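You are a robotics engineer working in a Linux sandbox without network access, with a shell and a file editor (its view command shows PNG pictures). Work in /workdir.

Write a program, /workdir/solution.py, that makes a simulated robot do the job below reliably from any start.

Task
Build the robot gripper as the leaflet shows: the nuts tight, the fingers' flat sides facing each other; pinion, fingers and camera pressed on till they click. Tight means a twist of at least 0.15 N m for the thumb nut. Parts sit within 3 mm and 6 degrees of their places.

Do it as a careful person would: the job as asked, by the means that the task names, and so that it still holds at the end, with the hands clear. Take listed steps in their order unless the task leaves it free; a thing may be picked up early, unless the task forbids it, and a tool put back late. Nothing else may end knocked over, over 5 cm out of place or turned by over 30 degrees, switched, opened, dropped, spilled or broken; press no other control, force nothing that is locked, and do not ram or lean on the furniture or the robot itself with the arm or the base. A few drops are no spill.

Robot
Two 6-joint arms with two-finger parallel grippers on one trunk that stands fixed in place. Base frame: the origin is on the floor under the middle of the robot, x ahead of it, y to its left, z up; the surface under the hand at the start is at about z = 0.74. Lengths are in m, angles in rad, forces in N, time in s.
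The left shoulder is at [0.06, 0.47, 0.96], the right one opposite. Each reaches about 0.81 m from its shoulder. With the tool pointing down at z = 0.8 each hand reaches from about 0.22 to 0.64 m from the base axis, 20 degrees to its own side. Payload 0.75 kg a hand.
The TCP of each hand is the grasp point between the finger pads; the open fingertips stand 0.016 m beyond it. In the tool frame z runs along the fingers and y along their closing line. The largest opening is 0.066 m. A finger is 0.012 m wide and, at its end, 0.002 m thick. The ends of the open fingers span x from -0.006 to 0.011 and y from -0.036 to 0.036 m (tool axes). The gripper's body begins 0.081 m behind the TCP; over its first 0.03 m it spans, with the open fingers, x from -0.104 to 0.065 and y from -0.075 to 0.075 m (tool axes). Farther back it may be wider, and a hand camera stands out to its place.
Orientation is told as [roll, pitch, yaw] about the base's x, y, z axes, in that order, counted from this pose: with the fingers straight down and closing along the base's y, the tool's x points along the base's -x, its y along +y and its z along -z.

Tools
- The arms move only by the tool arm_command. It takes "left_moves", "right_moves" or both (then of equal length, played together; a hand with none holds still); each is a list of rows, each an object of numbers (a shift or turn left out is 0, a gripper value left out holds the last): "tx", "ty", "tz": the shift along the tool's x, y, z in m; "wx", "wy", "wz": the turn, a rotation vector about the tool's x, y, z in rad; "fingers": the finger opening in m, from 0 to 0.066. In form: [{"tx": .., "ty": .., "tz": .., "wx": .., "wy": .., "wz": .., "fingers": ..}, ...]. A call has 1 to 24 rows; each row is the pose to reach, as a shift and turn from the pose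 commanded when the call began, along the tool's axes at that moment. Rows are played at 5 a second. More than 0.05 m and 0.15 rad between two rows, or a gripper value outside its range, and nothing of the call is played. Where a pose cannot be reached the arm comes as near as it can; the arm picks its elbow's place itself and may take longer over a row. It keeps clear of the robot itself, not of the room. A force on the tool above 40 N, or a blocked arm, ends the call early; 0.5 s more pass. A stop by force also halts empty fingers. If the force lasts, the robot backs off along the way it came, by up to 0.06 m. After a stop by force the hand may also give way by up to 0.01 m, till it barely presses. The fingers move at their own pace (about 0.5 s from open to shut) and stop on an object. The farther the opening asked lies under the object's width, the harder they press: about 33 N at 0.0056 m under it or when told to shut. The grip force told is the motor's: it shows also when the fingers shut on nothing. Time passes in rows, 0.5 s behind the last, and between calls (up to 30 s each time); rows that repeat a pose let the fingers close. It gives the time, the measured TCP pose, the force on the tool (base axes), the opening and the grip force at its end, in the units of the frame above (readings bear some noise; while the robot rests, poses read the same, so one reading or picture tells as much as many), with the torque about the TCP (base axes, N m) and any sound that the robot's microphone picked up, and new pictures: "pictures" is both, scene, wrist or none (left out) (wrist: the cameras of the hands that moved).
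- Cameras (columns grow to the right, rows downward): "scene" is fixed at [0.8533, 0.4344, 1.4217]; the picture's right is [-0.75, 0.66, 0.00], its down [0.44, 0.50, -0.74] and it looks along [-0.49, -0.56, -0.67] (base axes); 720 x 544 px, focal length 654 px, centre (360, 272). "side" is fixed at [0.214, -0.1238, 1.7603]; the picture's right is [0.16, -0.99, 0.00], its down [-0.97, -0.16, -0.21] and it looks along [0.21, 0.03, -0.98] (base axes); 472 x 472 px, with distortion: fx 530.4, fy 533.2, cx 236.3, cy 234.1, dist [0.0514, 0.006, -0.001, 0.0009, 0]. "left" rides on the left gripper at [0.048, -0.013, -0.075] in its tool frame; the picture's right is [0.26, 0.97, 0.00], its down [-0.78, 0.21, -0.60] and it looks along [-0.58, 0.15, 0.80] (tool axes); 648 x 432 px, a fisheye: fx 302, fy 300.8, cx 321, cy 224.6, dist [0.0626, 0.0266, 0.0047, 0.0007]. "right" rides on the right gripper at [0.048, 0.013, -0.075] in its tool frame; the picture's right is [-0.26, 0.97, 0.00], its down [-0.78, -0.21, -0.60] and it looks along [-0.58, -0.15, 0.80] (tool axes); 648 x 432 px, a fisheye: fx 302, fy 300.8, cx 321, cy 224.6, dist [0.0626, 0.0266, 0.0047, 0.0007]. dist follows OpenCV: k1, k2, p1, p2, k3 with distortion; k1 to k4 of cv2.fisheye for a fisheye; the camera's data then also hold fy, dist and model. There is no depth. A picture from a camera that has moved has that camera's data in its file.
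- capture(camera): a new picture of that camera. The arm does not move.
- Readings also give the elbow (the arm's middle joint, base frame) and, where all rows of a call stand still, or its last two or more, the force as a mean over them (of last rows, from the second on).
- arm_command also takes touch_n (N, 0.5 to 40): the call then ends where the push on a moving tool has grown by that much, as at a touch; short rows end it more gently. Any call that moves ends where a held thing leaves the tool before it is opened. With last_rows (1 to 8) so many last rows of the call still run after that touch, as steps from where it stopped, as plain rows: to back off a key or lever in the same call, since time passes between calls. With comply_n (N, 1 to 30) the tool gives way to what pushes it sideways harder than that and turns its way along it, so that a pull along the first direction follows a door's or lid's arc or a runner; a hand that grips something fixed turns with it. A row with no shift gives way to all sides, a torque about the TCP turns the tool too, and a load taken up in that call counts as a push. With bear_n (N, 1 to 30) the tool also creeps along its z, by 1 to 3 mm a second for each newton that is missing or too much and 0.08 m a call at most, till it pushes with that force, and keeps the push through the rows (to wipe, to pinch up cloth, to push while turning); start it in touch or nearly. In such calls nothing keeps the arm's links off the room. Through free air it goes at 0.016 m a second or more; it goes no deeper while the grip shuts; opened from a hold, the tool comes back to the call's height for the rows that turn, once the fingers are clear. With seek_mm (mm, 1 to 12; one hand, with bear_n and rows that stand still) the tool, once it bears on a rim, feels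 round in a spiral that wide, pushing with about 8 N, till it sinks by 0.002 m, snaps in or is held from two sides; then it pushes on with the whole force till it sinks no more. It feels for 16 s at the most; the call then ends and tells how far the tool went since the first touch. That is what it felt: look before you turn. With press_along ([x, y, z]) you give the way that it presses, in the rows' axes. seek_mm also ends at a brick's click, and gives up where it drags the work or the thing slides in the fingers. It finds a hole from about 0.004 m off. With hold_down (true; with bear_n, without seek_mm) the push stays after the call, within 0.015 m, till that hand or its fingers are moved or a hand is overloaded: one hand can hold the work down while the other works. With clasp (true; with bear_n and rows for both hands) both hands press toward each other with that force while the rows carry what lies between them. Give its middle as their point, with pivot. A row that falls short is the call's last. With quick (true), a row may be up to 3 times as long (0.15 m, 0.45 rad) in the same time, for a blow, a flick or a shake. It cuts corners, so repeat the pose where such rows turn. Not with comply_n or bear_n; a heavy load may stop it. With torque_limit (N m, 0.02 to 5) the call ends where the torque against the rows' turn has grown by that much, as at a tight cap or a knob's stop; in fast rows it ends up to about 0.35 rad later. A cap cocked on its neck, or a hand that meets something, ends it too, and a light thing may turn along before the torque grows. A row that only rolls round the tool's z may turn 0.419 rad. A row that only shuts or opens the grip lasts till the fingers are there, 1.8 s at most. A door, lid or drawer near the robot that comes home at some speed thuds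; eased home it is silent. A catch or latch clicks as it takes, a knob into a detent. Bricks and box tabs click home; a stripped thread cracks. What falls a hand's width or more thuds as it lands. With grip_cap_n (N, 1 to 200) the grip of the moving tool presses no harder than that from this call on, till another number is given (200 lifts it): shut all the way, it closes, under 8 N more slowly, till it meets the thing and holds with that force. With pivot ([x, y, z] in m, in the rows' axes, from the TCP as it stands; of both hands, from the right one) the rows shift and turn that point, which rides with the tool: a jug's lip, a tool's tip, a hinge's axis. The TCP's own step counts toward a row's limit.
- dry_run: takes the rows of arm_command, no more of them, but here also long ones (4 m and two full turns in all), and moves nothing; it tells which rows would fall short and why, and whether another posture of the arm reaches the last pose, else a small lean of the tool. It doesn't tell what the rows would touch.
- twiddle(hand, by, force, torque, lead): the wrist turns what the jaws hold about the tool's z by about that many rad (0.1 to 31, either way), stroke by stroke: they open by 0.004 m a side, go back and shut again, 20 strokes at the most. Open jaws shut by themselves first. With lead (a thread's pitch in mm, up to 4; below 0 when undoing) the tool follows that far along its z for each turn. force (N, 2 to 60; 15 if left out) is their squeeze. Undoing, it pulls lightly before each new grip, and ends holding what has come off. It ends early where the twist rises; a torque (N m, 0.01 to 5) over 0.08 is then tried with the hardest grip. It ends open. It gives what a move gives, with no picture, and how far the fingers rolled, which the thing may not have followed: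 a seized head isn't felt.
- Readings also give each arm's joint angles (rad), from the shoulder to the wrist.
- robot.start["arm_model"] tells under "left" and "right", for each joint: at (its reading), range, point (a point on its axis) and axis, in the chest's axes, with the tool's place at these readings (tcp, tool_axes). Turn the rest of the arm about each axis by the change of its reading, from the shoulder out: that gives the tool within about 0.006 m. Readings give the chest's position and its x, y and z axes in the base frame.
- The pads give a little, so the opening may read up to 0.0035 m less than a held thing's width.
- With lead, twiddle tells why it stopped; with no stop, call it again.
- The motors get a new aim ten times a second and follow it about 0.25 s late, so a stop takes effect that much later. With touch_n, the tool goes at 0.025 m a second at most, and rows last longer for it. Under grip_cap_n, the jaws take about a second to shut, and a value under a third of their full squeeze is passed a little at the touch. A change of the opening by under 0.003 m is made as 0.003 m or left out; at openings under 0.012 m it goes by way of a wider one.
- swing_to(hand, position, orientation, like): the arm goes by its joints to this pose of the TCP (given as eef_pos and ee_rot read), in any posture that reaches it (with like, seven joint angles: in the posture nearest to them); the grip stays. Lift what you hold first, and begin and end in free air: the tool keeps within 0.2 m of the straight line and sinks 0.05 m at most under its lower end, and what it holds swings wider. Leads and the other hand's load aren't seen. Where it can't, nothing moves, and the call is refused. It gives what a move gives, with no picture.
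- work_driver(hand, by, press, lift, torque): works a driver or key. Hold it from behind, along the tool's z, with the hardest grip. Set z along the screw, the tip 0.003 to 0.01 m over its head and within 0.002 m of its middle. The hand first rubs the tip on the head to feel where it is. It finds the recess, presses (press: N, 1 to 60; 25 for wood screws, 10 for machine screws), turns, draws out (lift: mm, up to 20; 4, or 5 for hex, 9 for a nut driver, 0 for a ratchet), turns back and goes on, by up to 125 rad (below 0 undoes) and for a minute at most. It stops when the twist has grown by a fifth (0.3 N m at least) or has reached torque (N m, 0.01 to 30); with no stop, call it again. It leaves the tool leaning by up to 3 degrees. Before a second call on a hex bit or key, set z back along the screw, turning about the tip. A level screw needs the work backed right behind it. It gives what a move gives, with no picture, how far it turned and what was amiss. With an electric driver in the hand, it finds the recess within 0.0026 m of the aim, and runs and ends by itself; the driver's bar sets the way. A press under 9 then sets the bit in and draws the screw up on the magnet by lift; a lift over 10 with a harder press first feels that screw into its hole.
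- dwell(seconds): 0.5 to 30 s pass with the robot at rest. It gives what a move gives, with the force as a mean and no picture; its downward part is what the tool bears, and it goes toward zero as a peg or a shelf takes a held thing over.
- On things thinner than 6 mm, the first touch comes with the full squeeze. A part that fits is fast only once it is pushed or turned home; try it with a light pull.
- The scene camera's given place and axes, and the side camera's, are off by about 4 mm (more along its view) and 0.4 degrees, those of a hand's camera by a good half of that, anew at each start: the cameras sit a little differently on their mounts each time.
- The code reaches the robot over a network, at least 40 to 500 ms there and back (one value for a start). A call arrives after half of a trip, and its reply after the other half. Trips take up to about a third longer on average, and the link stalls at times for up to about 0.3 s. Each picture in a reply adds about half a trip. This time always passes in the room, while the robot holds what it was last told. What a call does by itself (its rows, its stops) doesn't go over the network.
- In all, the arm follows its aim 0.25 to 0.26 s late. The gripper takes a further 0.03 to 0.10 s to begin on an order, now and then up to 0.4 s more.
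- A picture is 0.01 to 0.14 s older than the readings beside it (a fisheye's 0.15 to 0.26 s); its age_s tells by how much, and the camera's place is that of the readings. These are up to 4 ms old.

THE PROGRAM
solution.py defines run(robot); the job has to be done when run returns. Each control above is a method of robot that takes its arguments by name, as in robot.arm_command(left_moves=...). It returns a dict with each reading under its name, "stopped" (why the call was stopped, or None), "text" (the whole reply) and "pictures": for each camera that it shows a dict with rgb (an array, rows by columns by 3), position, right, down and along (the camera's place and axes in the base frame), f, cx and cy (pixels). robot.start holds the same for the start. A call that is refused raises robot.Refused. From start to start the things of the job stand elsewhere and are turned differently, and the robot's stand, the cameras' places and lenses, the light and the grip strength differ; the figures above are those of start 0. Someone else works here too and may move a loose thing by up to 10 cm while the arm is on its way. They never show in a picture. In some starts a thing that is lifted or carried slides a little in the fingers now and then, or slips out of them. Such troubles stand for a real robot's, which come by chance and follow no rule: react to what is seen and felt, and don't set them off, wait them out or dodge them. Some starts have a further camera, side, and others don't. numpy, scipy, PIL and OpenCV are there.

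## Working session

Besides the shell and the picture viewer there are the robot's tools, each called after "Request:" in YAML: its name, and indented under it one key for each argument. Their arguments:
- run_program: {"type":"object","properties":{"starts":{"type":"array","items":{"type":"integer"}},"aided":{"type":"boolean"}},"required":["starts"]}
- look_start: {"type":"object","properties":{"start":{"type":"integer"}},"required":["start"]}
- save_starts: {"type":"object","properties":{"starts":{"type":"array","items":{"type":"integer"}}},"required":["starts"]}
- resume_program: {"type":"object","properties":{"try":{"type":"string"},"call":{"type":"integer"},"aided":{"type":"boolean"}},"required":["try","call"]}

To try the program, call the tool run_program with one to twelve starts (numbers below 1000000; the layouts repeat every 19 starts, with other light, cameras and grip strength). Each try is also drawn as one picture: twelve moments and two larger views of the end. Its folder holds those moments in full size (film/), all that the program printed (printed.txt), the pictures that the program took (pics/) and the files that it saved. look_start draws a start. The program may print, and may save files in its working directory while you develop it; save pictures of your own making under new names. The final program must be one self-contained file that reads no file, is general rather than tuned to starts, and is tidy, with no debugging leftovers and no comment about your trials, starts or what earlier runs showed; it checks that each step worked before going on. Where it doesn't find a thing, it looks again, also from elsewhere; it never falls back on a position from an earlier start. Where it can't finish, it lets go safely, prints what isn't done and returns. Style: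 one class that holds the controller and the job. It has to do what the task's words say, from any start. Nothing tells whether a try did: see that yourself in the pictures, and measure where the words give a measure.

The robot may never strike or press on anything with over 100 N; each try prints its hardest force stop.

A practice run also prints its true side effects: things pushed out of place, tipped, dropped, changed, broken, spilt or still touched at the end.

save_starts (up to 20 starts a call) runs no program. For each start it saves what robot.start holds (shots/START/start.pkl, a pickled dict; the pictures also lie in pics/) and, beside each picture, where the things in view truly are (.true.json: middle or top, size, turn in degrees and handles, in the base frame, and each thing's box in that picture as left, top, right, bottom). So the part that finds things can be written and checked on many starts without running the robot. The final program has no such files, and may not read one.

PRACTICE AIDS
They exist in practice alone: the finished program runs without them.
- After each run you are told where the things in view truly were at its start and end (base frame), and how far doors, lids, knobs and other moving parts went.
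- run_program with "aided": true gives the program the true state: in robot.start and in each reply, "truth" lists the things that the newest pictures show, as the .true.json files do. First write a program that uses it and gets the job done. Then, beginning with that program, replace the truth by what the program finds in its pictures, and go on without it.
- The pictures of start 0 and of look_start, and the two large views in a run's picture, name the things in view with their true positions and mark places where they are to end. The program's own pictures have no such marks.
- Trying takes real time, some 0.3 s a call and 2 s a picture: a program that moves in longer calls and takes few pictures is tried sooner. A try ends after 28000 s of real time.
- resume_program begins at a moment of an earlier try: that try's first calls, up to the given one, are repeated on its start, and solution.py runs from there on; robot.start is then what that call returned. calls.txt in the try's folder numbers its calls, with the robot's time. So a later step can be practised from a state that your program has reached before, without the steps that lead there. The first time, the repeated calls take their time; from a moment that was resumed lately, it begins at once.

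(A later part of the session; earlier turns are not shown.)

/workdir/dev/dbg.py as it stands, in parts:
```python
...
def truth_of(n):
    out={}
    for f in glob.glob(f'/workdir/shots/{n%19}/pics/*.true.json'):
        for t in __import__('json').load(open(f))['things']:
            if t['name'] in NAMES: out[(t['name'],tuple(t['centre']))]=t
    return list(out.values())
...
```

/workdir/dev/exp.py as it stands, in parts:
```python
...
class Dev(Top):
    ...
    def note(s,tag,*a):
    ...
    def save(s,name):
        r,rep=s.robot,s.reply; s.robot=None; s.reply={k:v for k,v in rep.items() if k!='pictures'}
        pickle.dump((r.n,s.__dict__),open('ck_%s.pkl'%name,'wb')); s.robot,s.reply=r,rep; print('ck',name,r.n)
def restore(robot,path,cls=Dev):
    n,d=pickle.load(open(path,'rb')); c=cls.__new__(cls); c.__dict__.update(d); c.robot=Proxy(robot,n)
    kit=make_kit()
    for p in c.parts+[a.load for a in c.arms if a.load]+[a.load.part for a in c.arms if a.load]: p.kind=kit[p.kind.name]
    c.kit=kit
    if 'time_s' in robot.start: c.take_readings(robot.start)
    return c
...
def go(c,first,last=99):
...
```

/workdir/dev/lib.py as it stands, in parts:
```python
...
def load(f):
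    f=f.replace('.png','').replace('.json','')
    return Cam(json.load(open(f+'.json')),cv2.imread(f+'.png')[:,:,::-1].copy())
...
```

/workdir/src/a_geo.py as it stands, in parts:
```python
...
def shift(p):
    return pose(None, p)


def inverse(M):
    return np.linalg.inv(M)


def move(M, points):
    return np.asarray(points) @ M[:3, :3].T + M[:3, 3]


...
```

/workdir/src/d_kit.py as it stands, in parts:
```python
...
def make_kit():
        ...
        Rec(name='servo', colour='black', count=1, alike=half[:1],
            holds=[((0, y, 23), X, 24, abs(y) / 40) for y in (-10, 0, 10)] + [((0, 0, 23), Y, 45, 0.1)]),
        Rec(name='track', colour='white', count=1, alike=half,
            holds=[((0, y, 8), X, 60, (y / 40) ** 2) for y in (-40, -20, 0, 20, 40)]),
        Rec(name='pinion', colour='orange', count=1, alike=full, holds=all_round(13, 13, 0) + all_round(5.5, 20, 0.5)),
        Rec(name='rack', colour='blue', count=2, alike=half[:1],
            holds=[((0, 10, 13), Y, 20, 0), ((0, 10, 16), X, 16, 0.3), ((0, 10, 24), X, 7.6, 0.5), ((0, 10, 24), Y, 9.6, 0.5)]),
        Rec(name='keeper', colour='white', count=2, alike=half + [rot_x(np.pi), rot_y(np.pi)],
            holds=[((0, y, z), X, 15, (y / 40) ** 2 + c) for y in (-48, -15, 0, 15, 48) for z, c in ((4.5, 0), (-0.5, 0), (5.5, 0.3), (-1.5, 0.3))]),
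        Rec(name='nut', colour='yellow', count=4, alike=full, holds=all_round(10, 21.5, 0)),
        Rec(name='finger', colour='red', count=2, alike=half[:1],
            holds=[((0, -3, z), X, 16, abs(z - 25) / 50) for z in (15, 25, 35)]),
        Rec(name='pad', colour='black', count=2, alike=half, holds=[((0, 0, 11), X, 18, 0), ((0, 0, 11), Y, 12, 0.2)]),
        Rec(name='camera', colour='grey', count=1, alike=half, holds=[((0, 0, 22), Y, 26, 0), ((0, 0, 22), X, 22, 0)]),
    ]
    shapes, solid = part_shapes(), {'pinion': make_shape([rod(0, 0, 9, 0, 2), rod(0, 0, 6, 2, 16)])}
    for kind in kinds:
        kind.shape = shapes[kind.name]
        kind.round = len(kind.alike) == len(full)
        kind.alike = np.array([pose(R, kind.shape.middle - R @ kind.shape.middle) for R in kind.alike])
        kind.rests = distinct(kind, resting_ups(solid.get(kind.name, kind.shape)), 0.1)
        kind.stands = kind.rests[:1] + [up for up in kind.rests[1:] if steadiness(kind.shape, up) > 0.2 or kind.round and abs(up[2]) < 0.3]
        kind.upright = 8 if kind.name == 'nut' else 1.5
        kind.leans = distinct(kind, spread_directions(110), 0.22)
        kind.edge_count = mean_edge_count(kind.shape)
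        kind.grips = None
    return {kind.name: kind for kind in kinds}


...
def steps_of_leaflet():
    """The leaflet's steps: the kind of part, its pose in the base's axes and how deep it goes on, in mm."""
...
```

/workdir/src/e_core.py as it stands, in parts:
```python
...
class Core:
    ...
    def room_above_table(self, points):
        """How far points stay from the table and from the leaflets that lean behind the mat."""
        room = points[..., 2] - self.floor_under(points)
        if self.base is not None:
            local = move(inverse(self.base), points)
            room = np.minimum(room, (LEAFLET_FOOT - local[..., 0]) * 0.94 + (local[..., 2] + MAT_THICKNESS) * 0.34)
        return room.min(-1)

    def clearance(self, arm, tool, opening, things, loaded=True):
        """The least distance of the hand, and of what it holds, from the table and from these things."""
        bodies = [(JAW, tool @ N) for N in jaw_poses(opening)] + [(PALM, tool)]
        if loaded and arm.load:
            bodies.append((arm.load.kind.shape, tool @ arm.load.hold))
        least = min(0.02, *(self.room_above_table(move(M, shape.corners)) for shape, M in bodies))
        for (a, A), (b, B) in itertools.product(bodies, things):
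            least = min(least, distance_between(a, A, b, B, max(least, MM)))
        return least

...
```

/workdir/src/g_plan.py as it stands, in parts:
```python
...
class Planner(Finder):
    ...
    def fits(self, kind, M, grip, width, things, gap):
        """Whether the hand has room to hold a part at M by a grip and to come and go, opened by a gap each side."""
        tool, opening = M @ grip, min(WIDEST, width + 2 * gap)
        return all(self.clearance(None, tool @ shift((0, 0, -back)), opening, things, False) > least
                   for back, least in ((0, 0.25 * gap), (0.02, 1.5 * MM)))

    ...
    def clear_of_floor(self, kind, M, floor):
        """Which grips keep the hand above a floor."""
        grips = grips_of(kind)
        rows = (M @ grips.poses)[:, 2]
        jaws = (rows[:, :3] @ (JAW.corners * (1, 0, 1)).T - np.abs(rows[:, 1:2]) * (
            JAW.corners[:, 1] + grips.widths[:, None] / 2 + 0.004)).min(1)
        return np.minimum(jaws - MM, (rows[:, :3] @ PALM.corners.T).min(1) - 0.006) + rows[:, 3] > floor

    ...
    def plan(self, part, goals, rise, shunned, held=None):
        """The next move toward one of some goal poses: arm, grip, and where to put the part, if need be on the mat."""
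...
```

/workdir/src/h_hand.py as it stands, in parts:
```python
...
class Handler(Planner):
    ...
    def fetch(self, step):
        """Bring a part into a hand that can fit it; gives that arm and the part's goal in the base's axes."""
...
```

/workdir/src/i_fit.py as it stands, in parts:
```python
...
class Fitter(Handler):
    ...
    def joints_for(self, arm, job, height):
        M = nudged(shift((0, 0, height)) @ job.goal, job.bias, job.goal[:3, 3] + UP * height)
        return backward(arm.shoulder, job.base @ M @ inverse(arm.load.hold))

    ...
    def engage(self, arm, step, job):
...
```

```bash
cd /workdir; cat src/h_hand.py src/i_fit.py; cat dev/exp.py dev/dbg.py dev/sheet.py
```

```text
from g_plan import *


class Handler(Planner):

    # ------------------------------------------------------------ taking and putting down

    def grasp(self, part, plan):
        """Check the part from just above, close on it, lift it and see how it sits in the fingers."""
        arm, kind, things = self.use(plan.arm), part.kind, self.obstacles(part)
        gap = next((gap for gap in (0.012, 0.008) if self.fits(kind, part.pose, plan.grip, plan.width, things, gap)), 0.004)
        opening = min(WIDEST, plan.width + 2 * gap)
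        view = self.look_from(arm, part.pose @ plan.grip @ shift((0, 0, -0.035)), fingers=opening)
        seen = self.refit(view, kind, part.pose, (0.003, 0.003, 0.001, 0.03, 0.03, 0.001 if kind.round else 0.08), things)
        self.note('hover', view, seen, part)
        if seen.score < 0.5:
            raise Trouble(f'the {kind.name} is not where it was seen')
        part.pose = seen.pose
        tool = part.pose @ plan.grip
        stopped = self.follow(arm, self.straight(arm, arm.tool, tool @ shift((0, 0, -0.006)), 0.012)
                              + self.straight(arm, tool @ shift((0, 0, -0.006)), tool, 0.0025))
        self.note('down', arm, tool)
        if stopped:
            self.glide(arm, arm.tool @ shift((0, 0, -0.03)))
            raise Trouble(f'the hand met something beside the {kind.name}')
        self.work_fingers(arm, 0)
        self.note('shut', arm, tool, plan)
        if not -0.0055 < arm.opening - plan.width < 0.003:
            self.work_fingers(arm, opening)
            self.glide(arm, arm.tool @ shift((0, 0, -0.03)))
            raise Trouble(f'the fingers did not close on the {kind.name} as they should')
        hold = inverse(arm.tool) @ part.pose
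        point = move(hold @ plan.grip, PADS)
        hold = nudged(hold, np.r_[0, -point[1], 0, turn_vector(turn_onto((hold @ plan.grip)[:3, 1], Y))], point)
        arm.load = Rec(kind=kind, part=part, hold=hold, width=plan.width, index=plan.index, opening=arm.opening, support=0.65)
        self.parts.remove(part)
        self.glide(arm, self.raised(arm, arm.tool, 0.035), pictures='wrist')
        self.check_hold(arm, self.hand_view(arm))

    def check_hold(self, arm, view):
        """Measure how the part sits in the fingers; it may have slid or turned between them."""
        load, shape = arm.load, arm.load.kind.shape
        others = [(other, inverse(view.tool) @ M) for other, M in self.obstacles()]
        bodies, sights, spread = [(shape, np.eye(4))], [(view, arm.mount)], (0.002, 0.0003, 0.001, 0.01, 0.03, 0.01)
        found = fit(bodies, load.hold, sights, spread, (4, 3, 2, 1.5, 1, 1), None, others)
        if found.support < 0.8 * load.support:
            for x, z, a in itertools.product((0, -0.003, 0.003), (0, 0.003), (0, -0.12, 0.12, -0.3, 0.3)):
                guess = nudged(load.hold, np.array([x, 0, z, 0, a, 0]), PADS)
                other = fit(bodies, guess, sights, np.multiply(spread, 2), (7, 5, 3, 2, 1.5, 1, 1), None, others)
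                if other.support > found.support + 0.03:
                    found = other
        seen = contrast(view, arm.mount, shape, found.pose, load.kind.colour)
        self.note('hold', view, arm, found, seen)
        load.hold, load.support = found.pose, found.support

    def put_down(self, arm, place):
        """Set the held part on the mat and leave it."""
        load, shape = arm.load, arm.load.kind.shape
        place = laid(shape, place[:3, :3], move(place, shape.middle)[:2], self.base[2, 3] - 0.5 * MM)
        tool = place @ inverse(load.hold)
        self.travel(arm, shift((0, 0, 0.012)) @ tool)
        self.glide(arm, tool, 0.003)
        self.let_go(arm, 0.004)

    def let_go(self, arm, gap):
        load = arm.load
        load.part.pose = arm.tool @ load.hold
        self.work_fingers(arm, min(WIDEST, load.width + 2 * gap))
        arm.load = None
        self.parts.append(load.part)
        self.glide(arm, arm.tool @ shift((0, 0, -0.03)))

    def assembly(self):
        """The base and the parts on it, each with its pose in the base's axes."""
        return [(self.base_shape, np.eye(4))] + [(part.kind.shape, part.place) for part in self.parts if part.placed]

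    def sight_assembly(self, view, guess):
        arm = view.arm
        others = [(arm.load.kind.shape, view.tool @ arm.load.hold)] if arm.load else []
        found = fit(self.assembly(), guess, [(view, view.camera)], np.repeat([0.002, 0.01], 3), (5, 4, 3, 2, 1.5, 1, 1), None, others)
        self.note('assembly', view, found, guess)
        return found

    def fetch(self, step):
        """Bring a part into a hand that can fit it; gives that arm and the part's goal in the base's axes."""
        kind = self.kit[step.name]
        part = next(part for part in self.parts if part.kind is kind and not part.placed)
        while True:
            self.inspect(part)
            plan = self.plan(part, self.base @ step.place @ kind.alike, step.depth + 0.01, [])
            self.note('log', 'plan', plan.arm.name, plan.final, [round(np.degrees(np.arccos(-(M @ plan.grip)[2, 2]))) for M in (part.pose, plan.place)])
            self.grasp(part, plan)
            if plan.final:
                return plan.arm, inverse(self.base) @ plan.place
            self.put_down(plan.arm, plan.place)

    def observe(self, arm, job):
        """From the last picture: the part's pose relative to its goal, in the base's axes."""
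        view = self.hand_view(arm)
        self.check_hold(arm, view)
        job.base = self.sight_assembly(view, job.base).pose
        return self.misplacement(arm, job)

    def misplacement(self, arm, job):
        at = inverse(job.base) @ arm.tool @ arm.load.hold
        spin = turn_vector(at[:3, :3] @ job.goal[:3, :3].T)
        return np.r_[at[:3, 3] - job.goal[:3, 3], spin]

    def tool_for(self, arm, job, offset):
        return job.base @ shift(offset) @ job.goal @ inverse(arm.load.hold)
from h_hand import *


class Fitter(Handler):

    # ------------------------------------------------------------ fitting a part

    def joints_for(self, arm, job, height):
        M = nudged(shift((0, 0, height)) @ job.goal, job.bias, job.goal[:3, 3] + UP * height)
        return backward(arm.shoulder, job.base @ M @ inverse(arm.load.hold))

    def push(self, arm, force, point, torque=(0, 0, 0)):
        """The lead of the joints that makes the hand press with a force at a point."""
        return jacobian(arm.shoulder, arm.q, point).T @ np.r_[force, torque] / STIFFNESS

    def land(self, arm, job, high, low):
        """Hop to one height over the goal and come down to another, each joint always from the same side."""
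        top, end = self.joints_for(arm, job, high), self.joints_for(arm, job, low)
        side = np.array([1, 0, 0, 1, 0, 1])
        friction = FRICTION * np.where(side, 1, np.sign(end - top))
        n = int((high - low) / 0.002) + 1
        rise = backward(arm.shoulder, shift((0, 0, max(0, high - self.misplacement(arm, job)[2]))) @ arm.tool)
        aims = [rise + SAG - friction * (1 - side)] * 2 + [top + SAG - friction * (1 - side) - 2 * FRICTION * side]
        for k in range(1, n + 1):
            aims.append(top + (end - top) * k / n + SAG + friction - 3 * FRICTION * side * max(0, 1 - k / 3))
        return self.send(arm, aims + aims[-1:], pictures='wrist')

    def engage(self, arm, step, job):
        self.travel(arm, self.tool_for(arm, job, (0, 0, step.depth + 0.012)), rest=1, pictures='wrist')
        self.observe(arm, job)
        for attempt in range(16):
            low = step.depth + 0.003 if attempt == 0 else max(0, step.depth - 0.004)
            self.land(arm, job, step.depth + 0.01 if attempt == 0 else step.depth + 0.007, low)
            off = self.observe(arm, job)
            self.note('try', step, attempt, off, job, arm)
            if attempt and off[2] < step.depth - 0.002:
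                return
            job.bias -= off * (1, 1, attempt == 0, 1, 1, 1) * max(0.35, 0.8 / (1 + attempt / 2))
        raise Trouble(f'the {step.name} does not go on')

    def press_home(self, arm, step, job, force):
        height = self.misplacement(arm, job)[2]
        top, end = self.joints_for(arm, job, height), self.joints_for(arm, job, 0)
        lag, lead = self.lag(arm), SAG + FRICTION * np.sign(end - top) * (0, 1, 1, 0, 0, 0)
        n = int(max(height, 0) / 0.002) + 2
        aims = [top + (end - top) * k / n + lead for k in range(1, n + 1)]
        point = (arm.tool @ arm.load.hold)[:3, 3]
        press = self.push(arm, -UP * force, point)
        aims += [aims[-1] + press * k / 5 for k in (1, 2, 3, 4, 5, 5)]
        self.send(arm, aims, pictures='wrist')
        off = self.observe(arm, job)
        self.note('home', step, off, arm)
        self.send(arm, [aims[n - 1] + press * 0.1] * 2)
        return off

    def sight_part(self, view, part, base):
        """How far a fitted part is from its place, by a picture."""
        others = [(shape, base @ N) for shape, N in self.assembly() if N is not part.place]
        found = fit([(part.kind.shape, np.eye(4))], base @ part.place, [(view, view.camera)], np.repeat([0.002, 0.03], 3),
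                    (5, 4, 3, 2, 1.5, 1, 1), None, others)
        self.note('placed', view, part, found, base)
        return found

    def fit_part(self, step):
        arm, goal = self.fetch(step)
        job, part = Rec(base=self.base, goal=goal, bias=np.zeros(6)), arm.load.part
        self.note('fetched', step, arm, job)
        self.finish_part(step, arm, job)

    def finish_part(self, step, arm, job):
        part = arm.load.part
        self.engage(arm, step, job)
        self.press_home(arm, step, job, 25 if step.name in ('pinion', 'finger', 'camera', 'pad') else 6)
        self.let_go(arm, 0.002 if step.name in ('keeper', 'rack', 'pinion') else 0.004)
        part.placed, part.place, part.pose = True, job.goal, self.base @ job.goal
        self.glide(arm, shift((0, 0, 0.02)) @ arm.tool, fingers=WIDEST, rest=1, pictures='wrist')
        view = self.hand_view(arm)
        self.sight_part(view, part, self.sight_assembly(view, job.base).pose)
import sys; sys.path.insert(0,'/workdir/dev')
from dbg import *
import dbg
Top=[v for v in vars(dbg._top).values() if isinstance(v,type) and issubclass(v,Core)]; Top=max(Top,key=lambda c:len(c.__mro__))
class Proxy:
    def __init__(s,r,n=0): s.r,s.n,s.start,s.Refused=r,n,r.start,r.Refused
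    def __getattr__(s,k):
        f=getattr(s.r,k)
        def g(*a,**kw):
            s.n+=1; return f(*a,**kw)
        return g
class Dev(Top):
    pic=0; quiet=()
    def hand_view(s,arm,picture=None):
        v=Top.hand_view(s,arm,picture); v.rgb=np.asarray(s.reply['pictures'][arm.name]['rgb']); return v
    def shot(s,tag,view,groups,camera=None,**k):
        s.pic+=1
        try: lib.save('%03d_%s.png'%(s.pic,tag),overlay(view,groups,camera,**k))
        except Exception as e: print('no shot',e)
    mute=False
    def say(s,*a):
        t=' '.join(str(x) for x in ('[%d %.0f]'%(s.robot.n,s.reply['time_s']),*a)); open('log.txt','a').write(t+'\n')
        if not s.mute: print(t)
        s.mute=False
    def heard(s):
        t=[l for l in s.sounds.split('\n') if l and not l.startswith(('left','right','chest','time'))]; s.sounds=''; return sorted(set(x[:70] for x in t)) or ''
    def note(s,tag,*a):
        if tag=='assembly': s.last_asm=a[1].support
        s.mute=tag in s.quiet
        if tag=='inspect': v,p,r=a; s.say(tag,p.kind.name,'%.2f rival %.2f tilt %.0f'%(p.score,r,np.degrees(np.arccos(min(1,p.pose[2,2])))),(move(inverse(s.base)@p.pose,p.kind.shape.middle)*1e3).round()); s.shot(tag,v,[[(p.kind.shape,p.pose)]])
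        elif tag=='hover': v,f,p=a; s.say(tag,'%.2f'%f.score,pr(inverse(p.pose)@f.pose).round(1)); s.shot(tag,v,[[(f.kind.shape,f.pose)]])
        elif tag=='down': s.say(tag,pr(inverse(a[1])@a[0].tool).round(1))
        elif tag=='shut': s.say(tag,a[0].name,pr(inverse(a[1])@a[0].tool).round(1),'open %.1f of %.1f'%(a[0].opening*1e3,a[2].width*1e3),s.reply[a[0].name+'_grip_force'])
        elif tag=='hold': v,arm,f,c=a; s.say(tag,'sup %.2f n %d in %.2f seen %.2f'%(f.support,f.count,c.inside,c.seen),pr(f.pose@inverse(arm.load.hold)).round(1)); s.shot(tag,v,[[(arm.load.kind.shape,f.pose)]],arm.mount)
        elif tag=='assembly':
            v,f,g=a; s.say(tag,'sup %.2f n %d'%(f.support,f.count),pr(inverse(g)@f.pose).round(1)); L=v.arm.load
            s.shot(tag,v,[[(sh,f.pose@N) for sh,N in s.assembly()]]+([[(L.kind.shape,v.tool@L.hold)]] if L else []))
        elif tag=='try': st,i,e,job,arm=a; s.say(tag,i,(e[:2]*1e3).round(1),'z %.1f'%((e[2]-st.depth)*1e3),(e[3:]*57.3).round(1),'F',arm.force,'sup %.2f %.2f'%(arm.load.support,s.last_asm),s.heard())
        elif tag=='home': st,e,arm=a; s.say(tag,(e[:3]*1e3).round(1),(e[3:]*57.3).round(1),'F',arm.force,s.heard())
        elif tag=='placed':
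            v,p,f,b=a; s.say(tag,p.kind.name,'sup %.2f n %d'%(f.support,f.count),pr(inverse(b@p.place)@f.pose).round(1)); s.shot(tag,v,[[(sh,b@N) for sh,N in s.assembly()]])
        elif tag=='fetched': s.job=a[2]; s.cur=s.arms.index(a[1]); s.save('held%d'%s.step_no)
        elif tag=='log': s.say(*a)
    def save(s,name):
        r,rep=s.robot,s.reply; s.robot=None; s.reply={k:v for k,v in rep.items() if k!='pictures'}
        pickle.dump((r.n,s.__dict__),open('ck_%s.pkl'%name,'wb')); s.robot,s.reply=r,rep; print('ck',name,r.n)
def restore(robot,path,cls=Dev):
    n,d=pickle.load(open(path,'rb')); c=cls.__new__(cls); c.__dict__.update(d); c.robot=Proxy(robot,n)
    kit=make_kit()
    for p in c.parts+[a.load for a in c.arms if a.load]+[a.load.part for a in c.arms if a.load]: p.kind=kit[p.kind.name]
    c.kit=kit
    if 'time_s' in robot.start: c.take_readings(robot.start)
    return c
def load_ck(path):
    n,d=pickle.load(open(path,'rb')); c=Dev.__new__(Dev); c.__dict__.update(d); return c
def hand_pic(c,arm,f):
    raw=cv2.imread(f)[...,::-1].copy()
    return Rec(rgb=raw,image=cv2.GaussianBlur(raw.astype('f4'),(0,0),0.7),lens=arm.lens,camera=arm.mount,gain=arm.gain,covers=[(JAW,inverse(arm.mount)@N,0.7*MM) for N in jaw_poses(arm.opening)])

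def go(c,first,last=99):
    import traceback
    for i,st in enumerate(steps_of_leaflet()):
        if first<=i<=last:
            c.step_no=i
            try: c.fit_part(st)
            except Exception as e: print('FAILED',st.name,traceback.format_exc()[-400:] if not isinstance(e,Trouble) else e); return
            c.save('done%d'%i)
import sys,os,pickle,time,copy
sys.path.insert(0,'/workdir/src'); sys.path.insert(0,'/workdir/dev')
import glob,importlib
_top=importlib.import_module(sorted(os.path.basename(f)[:-3] for f in glob.glob('/workdir/src/?_*.py'))[-1]); globals().update({k:v for k,v in vars(_top).items() if not k.startswith('__')})
import lib
np.set_printoptions(precision=2,suppress=True,linewidth=200)
def pr(M): return twist_of(M)*[1000,1000,1000,57.3,57.3,57.3]
def overlay(view,groups,camera=None,k=2,crop=True,pad=25,g=0.75):
    camera=view.camera if camera is None else camera
    rgb=view.rgb if hasattr(view,'rgb') else view.image.astype('u1'); P=[]
    for n,bodies in enumerate(groups):
        p=[project(view.lens,move(inverse(camera),x[2])) for x in seen_pieces(bodies,np.eye(4),view,camera,(),None)]
        P.append(np.vstack(p) if p else np.zeros((0,2)))
    a,b=np.zeros(2,int),np.array(rgb.shape[1::-1])
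    if crop and len(P[0]): a=np.maximum(P[0].min(0).astype(int)-pad,0); b=P[0].max(0).astype(int)+pad
    im=lib.up(rgb[a[1]:b[1],a[0]:b[0]],k,g)
    for p,c in zip(P,[(0,255,0),(255,0,255),(0,255,255)]*9):
        for q in (p-a+0.5)*k-0.5: cv2.circle(im,tuple(int(round(t*16)) for t in q),9,c,-1,cv2.LINE_AA,4)
    return np.ascontiguousarray(im[::-1,::-1])
def show(ims,n,f='/workdir/tmp/a.png',W=1600):
    g=lib.grid(ims,n)
    if g.shape[1]>W: g=cv2.resize(g,None,fx=W/g.shape[1],fy=W/g.shape[1],interpolation=cv2.INTER_AREA)
    lib.save(f,g)

NAMES={'servo':'servo','rack track':'track','rack':'rack','keeper strip':'keeper','fingertip pad':'pad','pinion':'pinion','finger':'finger','thumb nut':'nut','wrist camera':'camera'}
class FakeRobot:
    def __init__(s,n): s.start=pickle.load(open(f'/workdir/shots/{n%19}/start.pkl','rb'))
def truth_of(n):
    out={}
    for f in glob.glob(f'/workdir/shots/{n%19}/pics/*.true.json'):
        for t in __import__('json').load(open(f))['things']:
            if t['name'] in NAMES: out[(t['name'],tuple(t['centre']))]=t
    return list(out.values())
def compare(parts,truth):
    for t in truth:
        c=[p for p in parts if p.kind.name==NAMES[t['name']]]
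        d=[(move(p.pose,p.kind.shape.middle)-t['centre'])*1e3 for p in c]
        if not c or min(np.linalg.norm(x) for x in d)>15: print('   MISSING',t['name'],t['centre'],t['tilt']); continue
        i=np.argmin([np.linalg.norm(x) for x in d]); p=c[i]; tilt=np.degrees(np.arccos(p.pose[2,2]))
        bad=abs(tilt-t['tilt'])>8 and not(p.kind.name=='keeper' and tilt>170)
        if bad or p.score<0.7 or np.linalg.norm(d[i])>9: print('  ',p.kind.name,'score %.2f sup %.2f'%(p.score,p.support),d[i].round(),'tilt %.0f true %.0f'%(tilt,t['tilt']))

def pack(v):
    return dict(png=cv2.imencode('.png',v.raw)[1],lens=v.lens,camera=v.camera,gain=v.gain,arm=v.arm.name,mount=v.arm.mount,tool=v.tool,opening=v.opening,read=v.read)
def unpack(d):
    raw=cv2.imdecode(d['png'],1)
    return Rec(rgb=raw,image=cv2.GaussianBlur(raw.astype('f4'),(0,0),0.7),lens=d['lens'],camera=d['camera'],gain=d['gain'],tool=d['tool'],opening=d['opening'],mount=d['mount'],name=d['arm'],
               covers=[(JAW,inverse(d['mount'])@N,0.7*MM) for N in jaw_poses(d['opening'])])
import sys; sys.path.insert(0,'/workdir/dev')
from dbg import *
d=sys.argv[1]; d=d if '/' in d else sorted(glob.glob('/workdir/runs/'+d+'*'))[-1]
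fs=sorted(glob.glob(d+'/[0-9][0-9][0-9]_*.png')); sel=sys.argv[2].split(','); S=int(sys.argv[3]) if len(sys.argv)>3 else 400
def want(f):
    b=os.path.basename(f); n=int(b[:3])
    for s in sel:
        if s[0].isdigit():
            a=s.split('-')
            if int(a[0])<=n<=int(a[-1]): return True
        elif s in b: return True
ims=[]
for f in [f for f in fs if want(f)][-24:]:
    im=cv2.imread(f)[...,::-1]; k=S/max(im.shape[:2]); im=cv2.resize(im,None,fx=k,fy=k,interpolation=cv2.INTER_AREA); cv2.putText(im,os.path.basename(f)[:-4],(2,12),0,0.45,(255,0,0)); ims.append(im)
show(ims,min(len(ims),1600//S))
```

View /workdir/start0/pics/000_scene.png

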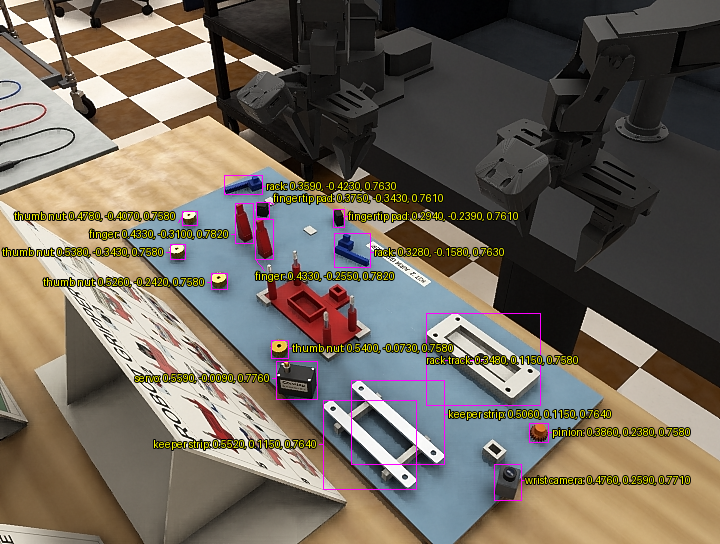

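```bash
cd /workdir; ls runs | tail -30; ls runs/020_start0 | head -100; cat runs/020_start0/log.txt | grep -v -E ' (hold|assembly) ' | head -70
```

```text
009_start10
009_start4
009_start7
010_start0
010_start1
010_start2
011_start0
012_start0
013_start0
013_start10
013_start12
013_start7
014_start1
014_start11
014_start12
014_start14
014_start16
014_start17
014_start2
014_start3
014_start4
014_start5
014_start7
014_start8
015_start0
016_start0
017_start0
018_start0
019_start0
020_start0
010_hold.png
011_assembly.png
012_hold.png
013_assembly.png
014_hold.png
015_assembly.png
016_hold.png
017_assembly.png
018_hold.png
019_assembly.png
020_hold.png
021_assembly.png
022_hold.png
023_assembly.png
024_assembly.png
025_placed.png
026_inspect.png
027_hover.png
028_hold.png
029_hold.png
030_assembly.png
031_hold.png
032_assembly.png
033_hold.png
034_assembly.png
035_hold.png
036_assembly.png
037_hold.png
038_assembly.png
039_hold.png
040_assembly.png
041_hold.png
042_assembly.png
043_assembly.png
044_placed.png
045_inspect.png
046_hover.png
047_hold.png
048_hold.png
049_assembly.png
050_hold.png
051_assembly.png
052_hold.png
053_assembly.png
054_hold.png
055_assembly.png
056_hold.png
057_assembly.png
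058_assembly.png
059_placed.png
060_inspect.png
061_hover.png
062_hold.png
063_hold.png
064_assembly.png
065_hold.png
066_assembly.png
067_hold.png
068_assembly.png
069_hold.png
070_assembly.png
071_hold.png
072_assembly.png
073_assembly.png
074_placed.png
075_inspect.png
076_hover.png
077_hold.png
078_hold.png
079_assembly.png
080_hold.png
081_assembly.png
082_hold.png
083_assembly.png
084_hold.png
085_assembly.png
086_assembly.png
087_placed.png
088_inspect.png
calls.txt
ck_done1.pkl
ck_done2.pkl
ck_done3.pkl
ck_done4.pkl
ck_held1.pkl
ck_held2.pkl
ck_held3.pkl
ck_held4.pkl
film
film.png
log.txt
pics
printed.txt
solution.py
[55 168] try 0 [-2.2 -0.7] z 1.2 [-0.5  0.4  0.2] F [-3.2 -2.4  2.1] sup 0.60 0.76 
[56 170] try 1 [5.4 2.4] z 0.3 [ 0.4 -1.  -0.4] F [-5.1 -6.4 18.5] sup 0.58 0.73 
[57 173] try 2 [3.7 1.2] z 0.0 [-0.2 -0.5  0. ] F [-3.5 -3.  21.1] sup 0.58 0.73 
[58 176] try 3 [4.  0.1] z 0.1 [-0.3 -0.7 -0.3] F [-0.6 -1.4 18.1] sup 0.63 0.73 
[59 179] try 4 [-0.6 -0.3] z -11.5 [0.1 0.4 0. ] F [-5.1 -6.5  7. ] sup 0.62 0.70 
[60 181] home [0.2 0.4 0.1] [-0.4  0.3  0.1] F [ 0.7 -0.2 22.2] 
[64 187] placed servo sup 0.80 n 341 [-0.2 -0.1  0.1 -0.4  0.5  0.1]
[65 191] inspect track 1.21 rival 0.96 tilt 0 [-114.  215.    8.]
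[65 191] plan right True [22, 23]
[66 195] hover 1.15 [ 0.  -0.6 -0.5 -0.1  0.3 -0.2]
[67 197] down [-2.2  1.9  1.7  0.1 -0.5  0. ]
[68 199] shut right [-1.8  1.8  1.5  0.  -0.6 -0.1] open 58.9 of 60.0 33.4
[71 207] try 0 [-0.3  0.6] z 2.6 [ 0.1  0.3 -0.2] F [0.9 0.4 0.2] sup 0.79 0.00 
[72 210] try 1 [8.7 5. ] z -0.5 [-0.3 -0.6 -0.7] F [-3.8 -5.6 24.9] sup 0.80 0.27 
[73 213] try 2 [5.7 3.4] z -0.1 [-0.1 -0.9 -0.2] F [-0.6 -2.7 23.9] sup 0.80 0.16 
[74 216] try 3 [3.  2.4] z 0.2 [-0.1 -0.6 -0.6] F [-1.7 -3.3 25.9] sup 0.81 0.00 
[75 219] try 4 [-0.7 -0.3] z -17.2 [0.3 0.2 0. ] F [3.1 1.3 9.2] sup 0.80 0.64 
[76 222] home [0.3 0.7 0.4] [-0.2  0.5 -0.1] F [-6.9 -7.5 28.4] 
[80 228] placed track sup 0.84 n 823 [ 0.   0.1  0.1  0.1 -0.1 -0.1]
[82 235] inspect pinion 0.92 rival 0.69 tilt 1 [-76. 338.   8.]
[82 235] plan left True [37, 38]
[83 244] hover 0.95 [-0.8  0.5 -0.5  0.1 -0.2 -0. ]
[84 246] down [ 0.1  1.2 -0.9 -0.1 -0.3 -0.1]
[85 247] shut left [ 0.   1.6 -1.9 -0.4 -0.3 -0.3] open 11.5 of 13.0 32.9
[88 256] try 0 [1.3 0.4] z 0.1 [ 0.7  0.3 -0.4] F [-1.9  1.3  4.2] sup 0.56 0.68 
[89 259] try 1 [ 2.7 -1.7] z 0.1 [-0.5 -0.6  0.4] F [ 0.3 -1.2 10.4] sup 0.58 0.68 
[90 262] try 2 [-0.1 -0.3] z -5.4 [-0.3 -0.1  0.1] F [ 0.8 -1.   5.6] sup 0.58 0.63 
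[91 265] home [-1.   1.2 -0.7] [-0.9  0.4 -0.1] F [ 12.9 -18.5  30.9] ['heard: snap']
[95 270] placed pinion sup 0.63 n 162 [-0.6 -1.2 -0.5 -0.3 -0.4 -0.2]
[97 278] inspect rack 0.96 rival 0.55 tilt 13 [-135.  -58.   13.]
[97 278] plan right True [6, 8]
[98 281] hover 0.98 [-0.4 -0.5 -0.2 -0.4  1.9  0.2]
[99 283] down [-1.9  0.1 -1.4 -0.2 -0.3 -0.2]
[100 284] shut right [-2.4  0.3 -1.2 -0.2 -0.3 -0.2] open 19.2 of 20.0 33.2
[103 291] try 0 [-0.2 -0.1] z 0.1 [-0.   0.2  0.2] F [3.1 2.6 2. ] sup 0.66 0.59 
[104 294] try 1 [2.9 1.2] z -1.2 [ 0.4 -1.2 -0.6] F [-5.1 -4.7 16.5] sup 0.68 0.63 
[105 297] try 2 [0.7 0.2] z -3.3 [ 3.7 -0.5  0.1] F [-3.4 -3.3  3.2] sup 0.63 0.60 
[106 301] home [ 0.9  1.1 -0.8] [ 0.3 -0.5  0.4] F [-3.2 -2.9 23.2] 
[110 307] placed rack sup 0.58 n 239 [ 0.6  1.1 -1.2  0.9 -0.6  0.2]
[111 310] inspect rack 0.98 rival 0.60 tilt 13 [-106. -322.   13.]
[111 310] plan right True [6, 8]
[112 315] hover 0.97 [-0.7  0.8  0.5 -0.1  2.  -0.3]
[113 317] down [-2.9 -0.3  0.2 -0.1 -0.5  0. ]
[114 318] shut right [-2.7 -0.   0.4 -0.2 -0.5 -0.1] open 19.2 of 20.0 33.4
[117 327] try 0 [-0.8  0.4] z 0.8 [ 0.1 -0.6  0.3] F [2.2 2.1 1.4] sup 0.64 0.60 
[118 330] try 1 [-0.3  2.6] z -5.9 [-4.3 13.2  0.3] F [2.  3.2 2. ] sup 0.53 0.62 
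[119 333] home [1.8 4.2 1.6] [ 0.7 -0.7 -0.8] F [-4.7 -3.  20.5] 
[123 339] placed rack sup 0.40 n 230 [-0.3  0.2  0.6 -0.3  1.7 -0.3]
[125 346] inspect keeper 0.86 rival 0.61 tilt 0 [ 44. 215.  14.]
```

```bash
cd /workdir; python dev/sheet.py 020 placed,82-88 400; cat runs/020_start0/calls.txt | sed -n 50,62p | cut -c1-250
```

```text
50 158.8 s arm_command
51 160.0 s arm_command
52 161.4 s arm_command
53 162.6 s arm_command
54 165.2 s arm_command
55 167.6 s arm_command
56 170.4 s arm_command
57 173.3 s arm_command
58 176.1 s arm_command
59 178.9 s arm_command
60 181.3 s arm_command
61 182.6 s arm_command
62 184.5 s arm_command
```

View /workdir/tmp/a.png

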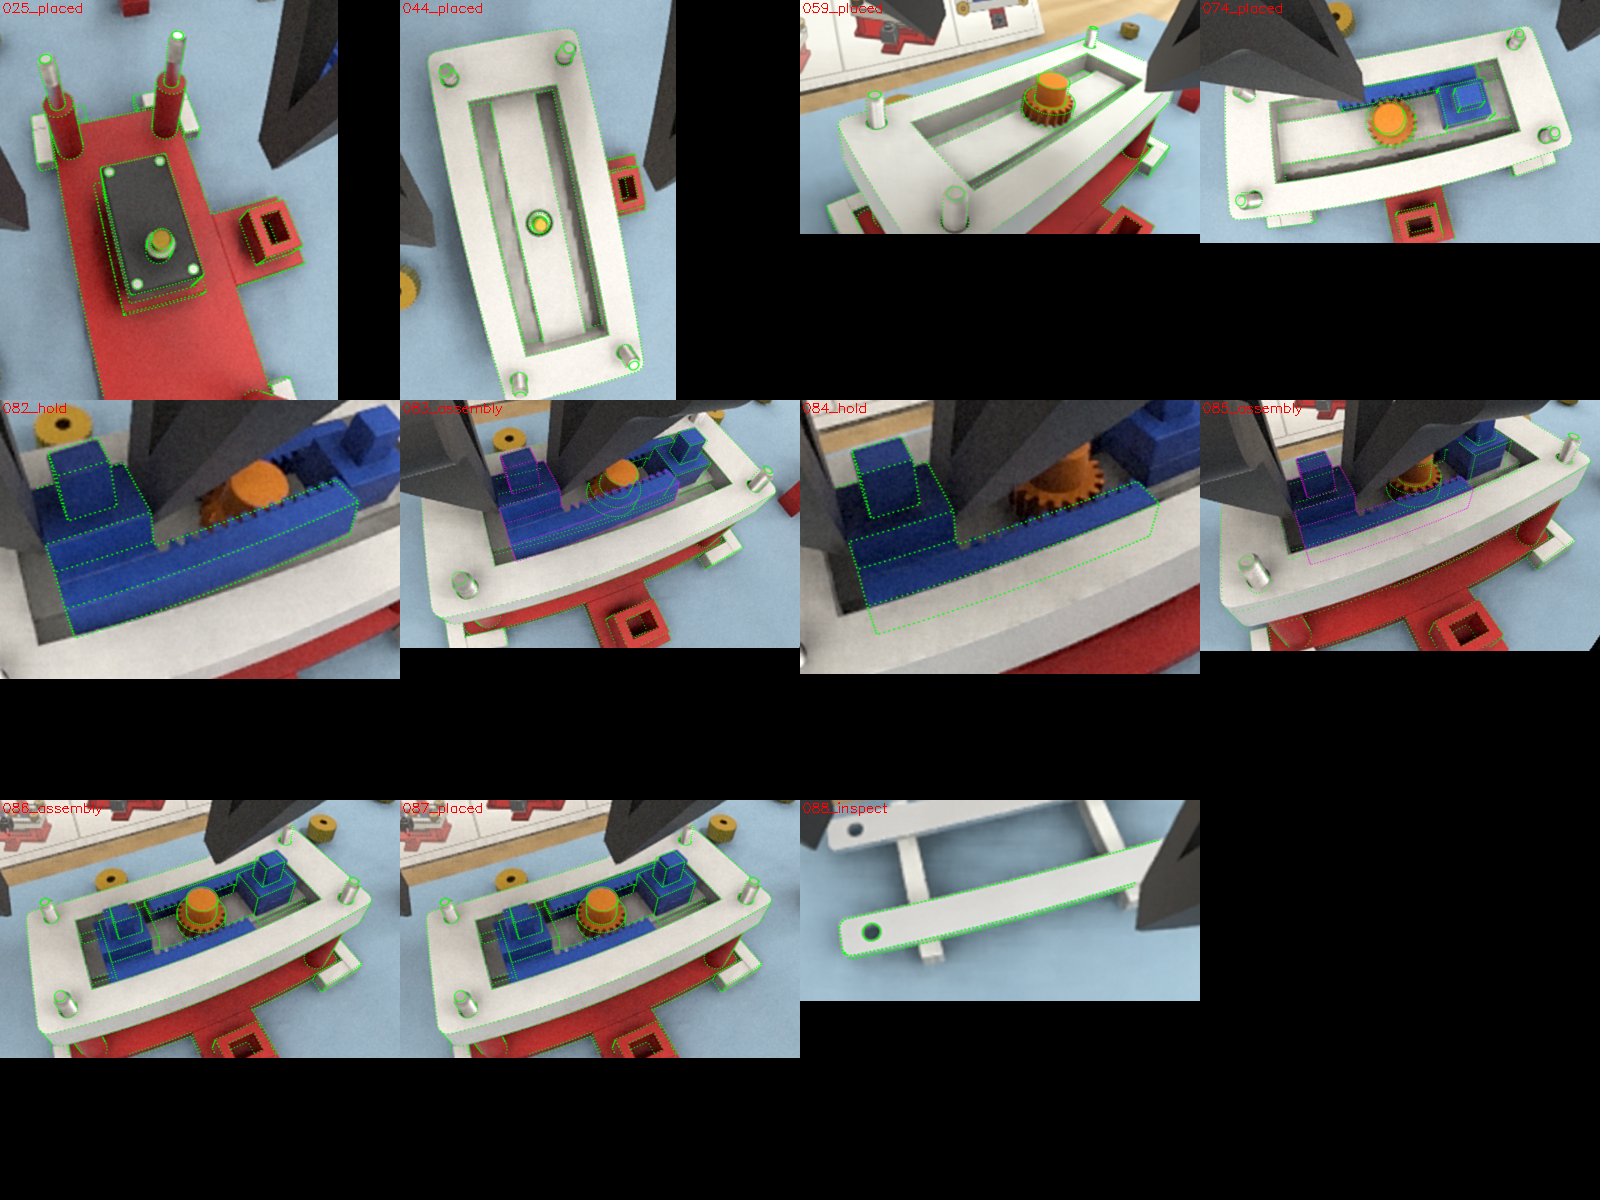

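```bash
cd /workdir; python - <<'E'
import re
s=open('src/h_hand.py').read()
s=s.replace("np.arccos(-(M @ plan.grip)[2, 2])","np.arccos(min(1, -(M @ plan.grip)[2, 2]))")
open('src/h_hand.py','w').write(s)
s=open('src/i_fit.py').read()
s=s.replace("job.bias -= off * (1, 1, attempt == 0, 1, 1, 1)","job.bias -= (off - np.r_[UP * low, 0, 0, 0]) * (1, 1, attempt == 0, 1, 1, 1)")
open('src/i_fit.py','w').write(s)
E
cat > solution.py <<'E'
import sys; sys.path.insert(0,'/workdir/dev')
from exp import *
def run(robot):
    c=restore(robot,'/workdir/runs/020_start0/ck_done4.pkl'); c.quiet=('hold','assembly','hover','down','inspect'); go(c,5,6)
E
python - <<'E'
import sys; sys.path.insert(0,'/workdir/dev')
from dbg import *
import json
for n in range(19):
    st=pickle.load(open(f'shots/{n}/start.pkl','rb'))
    T=[t for t in truth_of(n) if t['name']=='finger']
    sh=[np.add(st['chest position'], st['arm_model'][a]['point'][1]) for a in ('right','left')]
    f=max(T,key=lambda t:-t['centre'][1]); b=np.array(f['centre'][:2])+[0.03,0.15]
    f=max(T,key=lambda t:t['centre'][1]); b2=np.array(f['centre'][:2])+[0.03,0.15]
    d=[min(np.linalg.norm(b2+np.array(s)*1e-3-x[:2]) for x in sh) for s in STUDS]
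    print(n,b2.round(3),np.round(d,3),sh[0].round(3))
E
```

```text
0 [ 0.46 -0.1 ] [0.6  0.52 0.57 0.49] [ 0.06 -0.47  0.96]
1 [ 0.46 -0.01] [0.59 0.59 0.56 0.55] [ 0.06 -0.47  0.96]
2 [ 0.46 -0.1 ] [0.6  0.52 0.57 0.49] [ 0.06 -0.47  0.96]
3 [ 0.46 -0.06] [0.63 0.55 0.6  0.52] [ 0.06 -0.47  0.96]
4 [0.46 0.1 ] [0.53 0.61 0.49 0.58] [ 0.06 -0.47  0.96]
5 [ 0.46 -0.1 ] [0.6  0.52 0.57 0.49] [ 0.06 -0.47  0.96]
6 [ 0.51 -0.15] [0.61 0.54 0.57 0.5 ] [ 0.06 -0.47  0.96]
7 [ 0.41 -0.15] [0.53 0.45 0.5  0.42] [ 0.06 -0.47  0.96]
8 [ 0.46 -0.1 ] [0.6  0.52 0.57 0.49] [ 0.06 -0.47  0.96]
9 [ 0.41 -0.1 ] [0.57 0.48 0.54 0.45] [ 0.06 -0.47  0.96]
10 [0.51 0.04] [0.6  0.66 0.56 0.62] [ 0.06 -0.47  0.96]
11 [0.46 0.1 ] [0.53 0.61 0.49 0.58] [ 0.06 -0.47  0.96]
12 [ 0.46 -0.01] [0.59 0.59 0.56 0.55] [ 0.06 -0.47  0.96]
13 [ 0.46 -0.1 ] [0.6  0.52 0.57 0.49] [ 0.06 -0.47  0.96]
14 [ 0.46 -0.01] [0.59 0.59 0.56 0.55] [ 0.06 -0.47  0.96]
15 [ 0.46 -0.01] [0.59 0.59 0.56 0.55] [ 0.06 -0.47  0.96]
16 [ 0.46 -0.15] [0.57 0.49 0.54 0.46] [ 0.06 -0.47  0.96]
17 [ 0.46 -0.01] [0.59 0.59 0.56 0.55] [ 0.06 -0.47  0.96]
18 [ 0.46 -0.01] [0.59 0.59 0.56 0.55] [ 0.06 -0.47  0.96]
```

Request:
resume_program:
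  try: "020_start0"
  call: 123

```text
start 0: the program ran to its end; ended at 379 s after 13 calls; force stops 0; side effects: none; picture: runs/021_start0/film.png
truly, at the start (base frame, m): servo middle [0.559, -0.009, 0.776], turned 127.0 degrees; rack track middle [0.348, 0.115, 0.758], turned -90.0 degrees; rack middle [0.328, -0.158, 0.763], turned 104.0 degrees; keeper strip middle [0.506, 0.115, 0.764], turned -90.0 degrees; fingertip pad middle [0.375, -0.343, 0.761], turned -147.0 degrees; rack middle [0.359, -0.423, 0.763], turned -11.0 degrees; keeper strip middle [0.552, 0.115, 0.764], turned -90.0 degrees; fingertip pad middle [0.294, -0.239, 0.761], turned -22.0 degrees; pinion middle [0.386, 0.238, 0.758], turned 90.0 degrees; finger middle [0.433, -0.255, 0.782], turned -90.0 degrees; finger middle [0.433, -0.31, 0.782], turned -90.0 degrees; thumb nut middle [0.538, -0.343, 0.758], turned -116.0 degrees; thumb nut middle [0.54, -0.073, 0.758], turned -53.0 degrees; thumb nut middle [0.478, -0.407, 0.758], turned 142.0 degrees; thumb nut middle [0.526, -0.242, 0.758], turned -81.0 degrees; wrist camera middle [0.476, 0.259, 0.771], turned 28.0 degrees
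truly, at the end (base frame, m): servo middle [0.464, -0.11, 0.782], turned -90.0 degrees; rack track middle [0.464, -0.099, 0.8], turned -90.0 degrees; rack middle [0.468, -0.112, 0.811], turned 90.0 degrees; keeper strip middle [0.35, 0.03, 0.752], turned 1.0 degrees; fingertip pad middle [0.375, -0.343, 0.761], turned -147.0 degrees; rack middle [0.459, -0.085, 0.811], turned -90.0 degrees; keeper strip middle [0.552, 0.115, 0.764], turned -90.0 degrees; fingertip pad middle [0.294, -0.239, 0.761], turned -22.0 degrees; pinion middle [0.464, -0.099, 0.809], turned -176.0 degrees; finger middle [0.433, -0.255, 0.782], turned -90.0 degrees; finger middle [0.433, -0.31, 0.782], turned -90.0 degrees; thumb nut middle [0.538, -0.343, 0.758], turned -116.0 degrees; thumb nut middle [0.54, -0.073, 0.758], turned -53.0 degrees; thumb nut middle [0.478, -0.407, 0.758], turned 142.0 degrees; thumb nut middle [0.526, -0.242, 0.758], turned -81.0 degrees; wrist camera middle [0.476, 0.259, 0.771], turned 28.0 degrees
[125 346] plan left False [0, 0]
[128 358] shut left [-1.4  0.6  2.6 -0.1 -0.3 -0.2] open 13.9 of 15.0 32.9
FAILED keeper no grip takes the keeper to its place
```

```bash
cd /workdir; python - <<'E'
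s=open('src/d_kit.py').read()
s=s.replace("for z, c in ((4.5, 0), (-0.5, 0), (5.5, 0.3), (-1.5, 0.3))]","for z, c in ((3.5, 0), (0.5, 0), (5, 0.3), (-1, 0.3))]")
s=s.replace("        kind.upright = 8 if kind.name == 'nut' else 1.5\n","        kind.upright = 8 if kind.name == 'nut' else 1.5\n        kind.dip, kind.drop = (2.5 * MM, 3 * MM) if kind.name == 'keeper' else (0, 0)\n")
open('src/d_kit.py','w').write(s)
s=open('src/e_core.py').read()
s=s.replace("def clearance(self, arm, tool, opening, things, loaded=True):","def clearance(self, arm, tool, opening, things, loaded=True, dip=0):")
s=s.replace("least = min(0.02, *(self.room_above_table(move(M, shape.corners)) for shape, M in bodies))","least = min(0.02, *(self.room_above_table(move(M, shape.corners)) + dip for shape, M in bodies))")
open('src/e_core.py','w').write(s)
s=open('src/g_plan.py').read()
s=s.replace("opening, things, False) > least","opening, things, False, kind.dip) > least")
s=s.replace("+ rows[:, 3] > floor","+ rows[:, 3] > floor - kind.dip")
open('src/g_plan.py','w').write(s)
s=open('src/h_hand.py').read()
s=s.replace("plan = self.plan(part, self.base @ step.place @ kind.alike, step.depth + 0.01, [])","plan = self.plan(part, shift(UP * kind.drop) @ self.base @ step.place @ kind.alike, step.depth + 0.01, [])")
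s=s.replace("return plan.arm, inverse(self.base) @ plan.place","return plan.arm, inverse(self.base) @ shift(-UP * kind.drop) @ plan.place")
open('src/h_hand.py','w').write(s)
s=open('src/i_fit.py').read()
s=s.replace("self.joints_for(arm, job, height), self.joints_for(arm, job, 0)","self.joints_for(arm, job, height), self.joints_for(arm, job, arm.load.kind.drop)")
s=s.replace("25 if step.name in ('pinion', 'finger', 'camera', 'pad') else 6)","25 if step.name in ('pinion', 'finger', 'camera', 'pad') else 0 if step.name == 'keeper' else 6)")
open('src/i_fit.py','w').write(s)
E
```

```text
(no output)
```

Request:
resume_program:
  try: "020_start0"
  call: 123

```text
start 0: the program ran to its end; ended at 384 s after 15 calls; force stops 0; side effects: grip board is still touched; grip keeper0 is still touched; picture: runs/022_start0/film.png
truly, at the start (base frame, m): servo middle [0.559, -0.009, 0.776], turned 127.0 degrees; rack track middle [0.348, 0.115, 0.758], turned -90.0 degrees; rack middle [0.328, -0.158, 0.763], turned 104.0 degrees; keeper strip middle [0.506, 0.115, 0.764], turned -90.0 degrees; fingertip pad middle [0.375, -0.343, 0.761], turned -147.0 degrees; rack middle [0.359, -0.423, 0.763], turned -11.0 degrees; keeper strip middle [0.552, 0.115, 0.764], turned -90.0 degrees; fingertip pad middle [0.294, -0.239, 0.761], turned -22.0 degrees; pinion middle [0.386, 0.238, 0.758], turned 90.0 degrees; finger middle [0.433, -0.255, 0.782], turned -90.0 degrees; finger middle [0.433, -0.31, 0.782], turned -90.0 degrees; thumb nut middle [0.538, -0.343, 0.758], turned -116.0 degrees; thumb nut middle [0.54, -0.073, 0.758], turned -53.0 degrees; thumb nut middle [0.478, -0.407, 0.758], turned 142.0 degrees; thumb nut middle [0.526, -0.242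, 0.758], turned -81.0 degrees; wrist camera middle [0.476, 0.259, 0.771], turned 28.0 degrees
truly, at the end (base frame, m): servo middle [0.464, -0.11, 0.781], turned -90.0 degrees; rack track middle [0.464, -0.099, 0.799], turned -90.0 degrees; rack middle [0.468, -0.112, 0.811], turned 90.0 degrees; keeper strip middle [0.352, -0.029, 0.752], turned -90.0 degrees; fingertip pad middle [0.375, -0.343, 0.76], turned -147.0 degrees; rack middle [0.459, -0.086, 0.811], turned -90.0 degrees; keeper strip middle [0.552, 0.115, 0.763], turned -90.0 degrees; fingertip pad middle [0.294, -0.239, 0.76], turned -22.0 degrees; pinion middle [0.464, -0.099, 0.808], turned -176.0 degrees; finger middle [0.433, -0.255, 0.782], turned -90.0 degrees; finger middle [0.433, -0.31, 0.782], turned -90.0 degrees; thumb nut middle [0.538, -0.343, 0.757], turned -116.0 degrees; thumb nut middle [0.54, -0.073, 0.757], turned -53.0 degrees; thumb nut middle [0.478, -0.407, 0.757], turned 142.0 degrees; thumb nut middle [0.526, -0.242, 0.757], turned -81.0 degrees; wrist camera middle [0.476, 0.259, 0.771], turned 28.0 degrees
[125 346] plan left False [8, 8]
[128 357] shut left [-0.6  0.5  0.  -0.2 -0.   0.3] open 13.9 of 15.0 32.5
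[134 369] plan right True [0, 0]
[138 384] shut right [-0.1 -1.9 -1.   0.4 -0.2 -0.2] open 13.9 of 15.0 33.4
FAILED keeper e 65, in fit_part
    arm, goal = self.fetch(step)
                ~~~~~~~~~~^^^^^^
  File "/workdir/src/h_hand.py", line 92, in fetch
    self.grasp(part, plan)
    ~~~~~~~~~~^^^^^^^^^^^^
  File "/workdir/src/h_hand.py", line 36, in grasp
    self.parts.remove(part)
    ~~~~~~~~~~~~~~~~~^^^^^^
ValueError: The truth value of an array with more than one element is ambiguous. Use a.any() or a.all()
```

```bash
cd /workdir; sed -i 's/        self.parts.remove(part)/        self.parts = [other for other in self.parts if other is not part]/' src/h_hand.py
cat > solution.py <<'E'
import sys; sys.path.insert(0,'/workdir/dev')
from exp import *
def run(robot):
    c=restore(robot,'/workdir/runs/020_start0/ck_done4.pkl'); c.quiet=('hold','assembly','hover','down','inspect'); go(c,5,6)
    st=steps_of_leaflet()[7]; c.step_no=7
    arm,goal=c.fetch(st); job=Rec(base=c.base,goal=goal,bias=np.zeros(6)); c.note('fetched',st,arm,job)
    try: c.engage(arm,st,job)
    except Trouble as e: print(e)
    c.save('on7')
E
```

```text
(no output)
```

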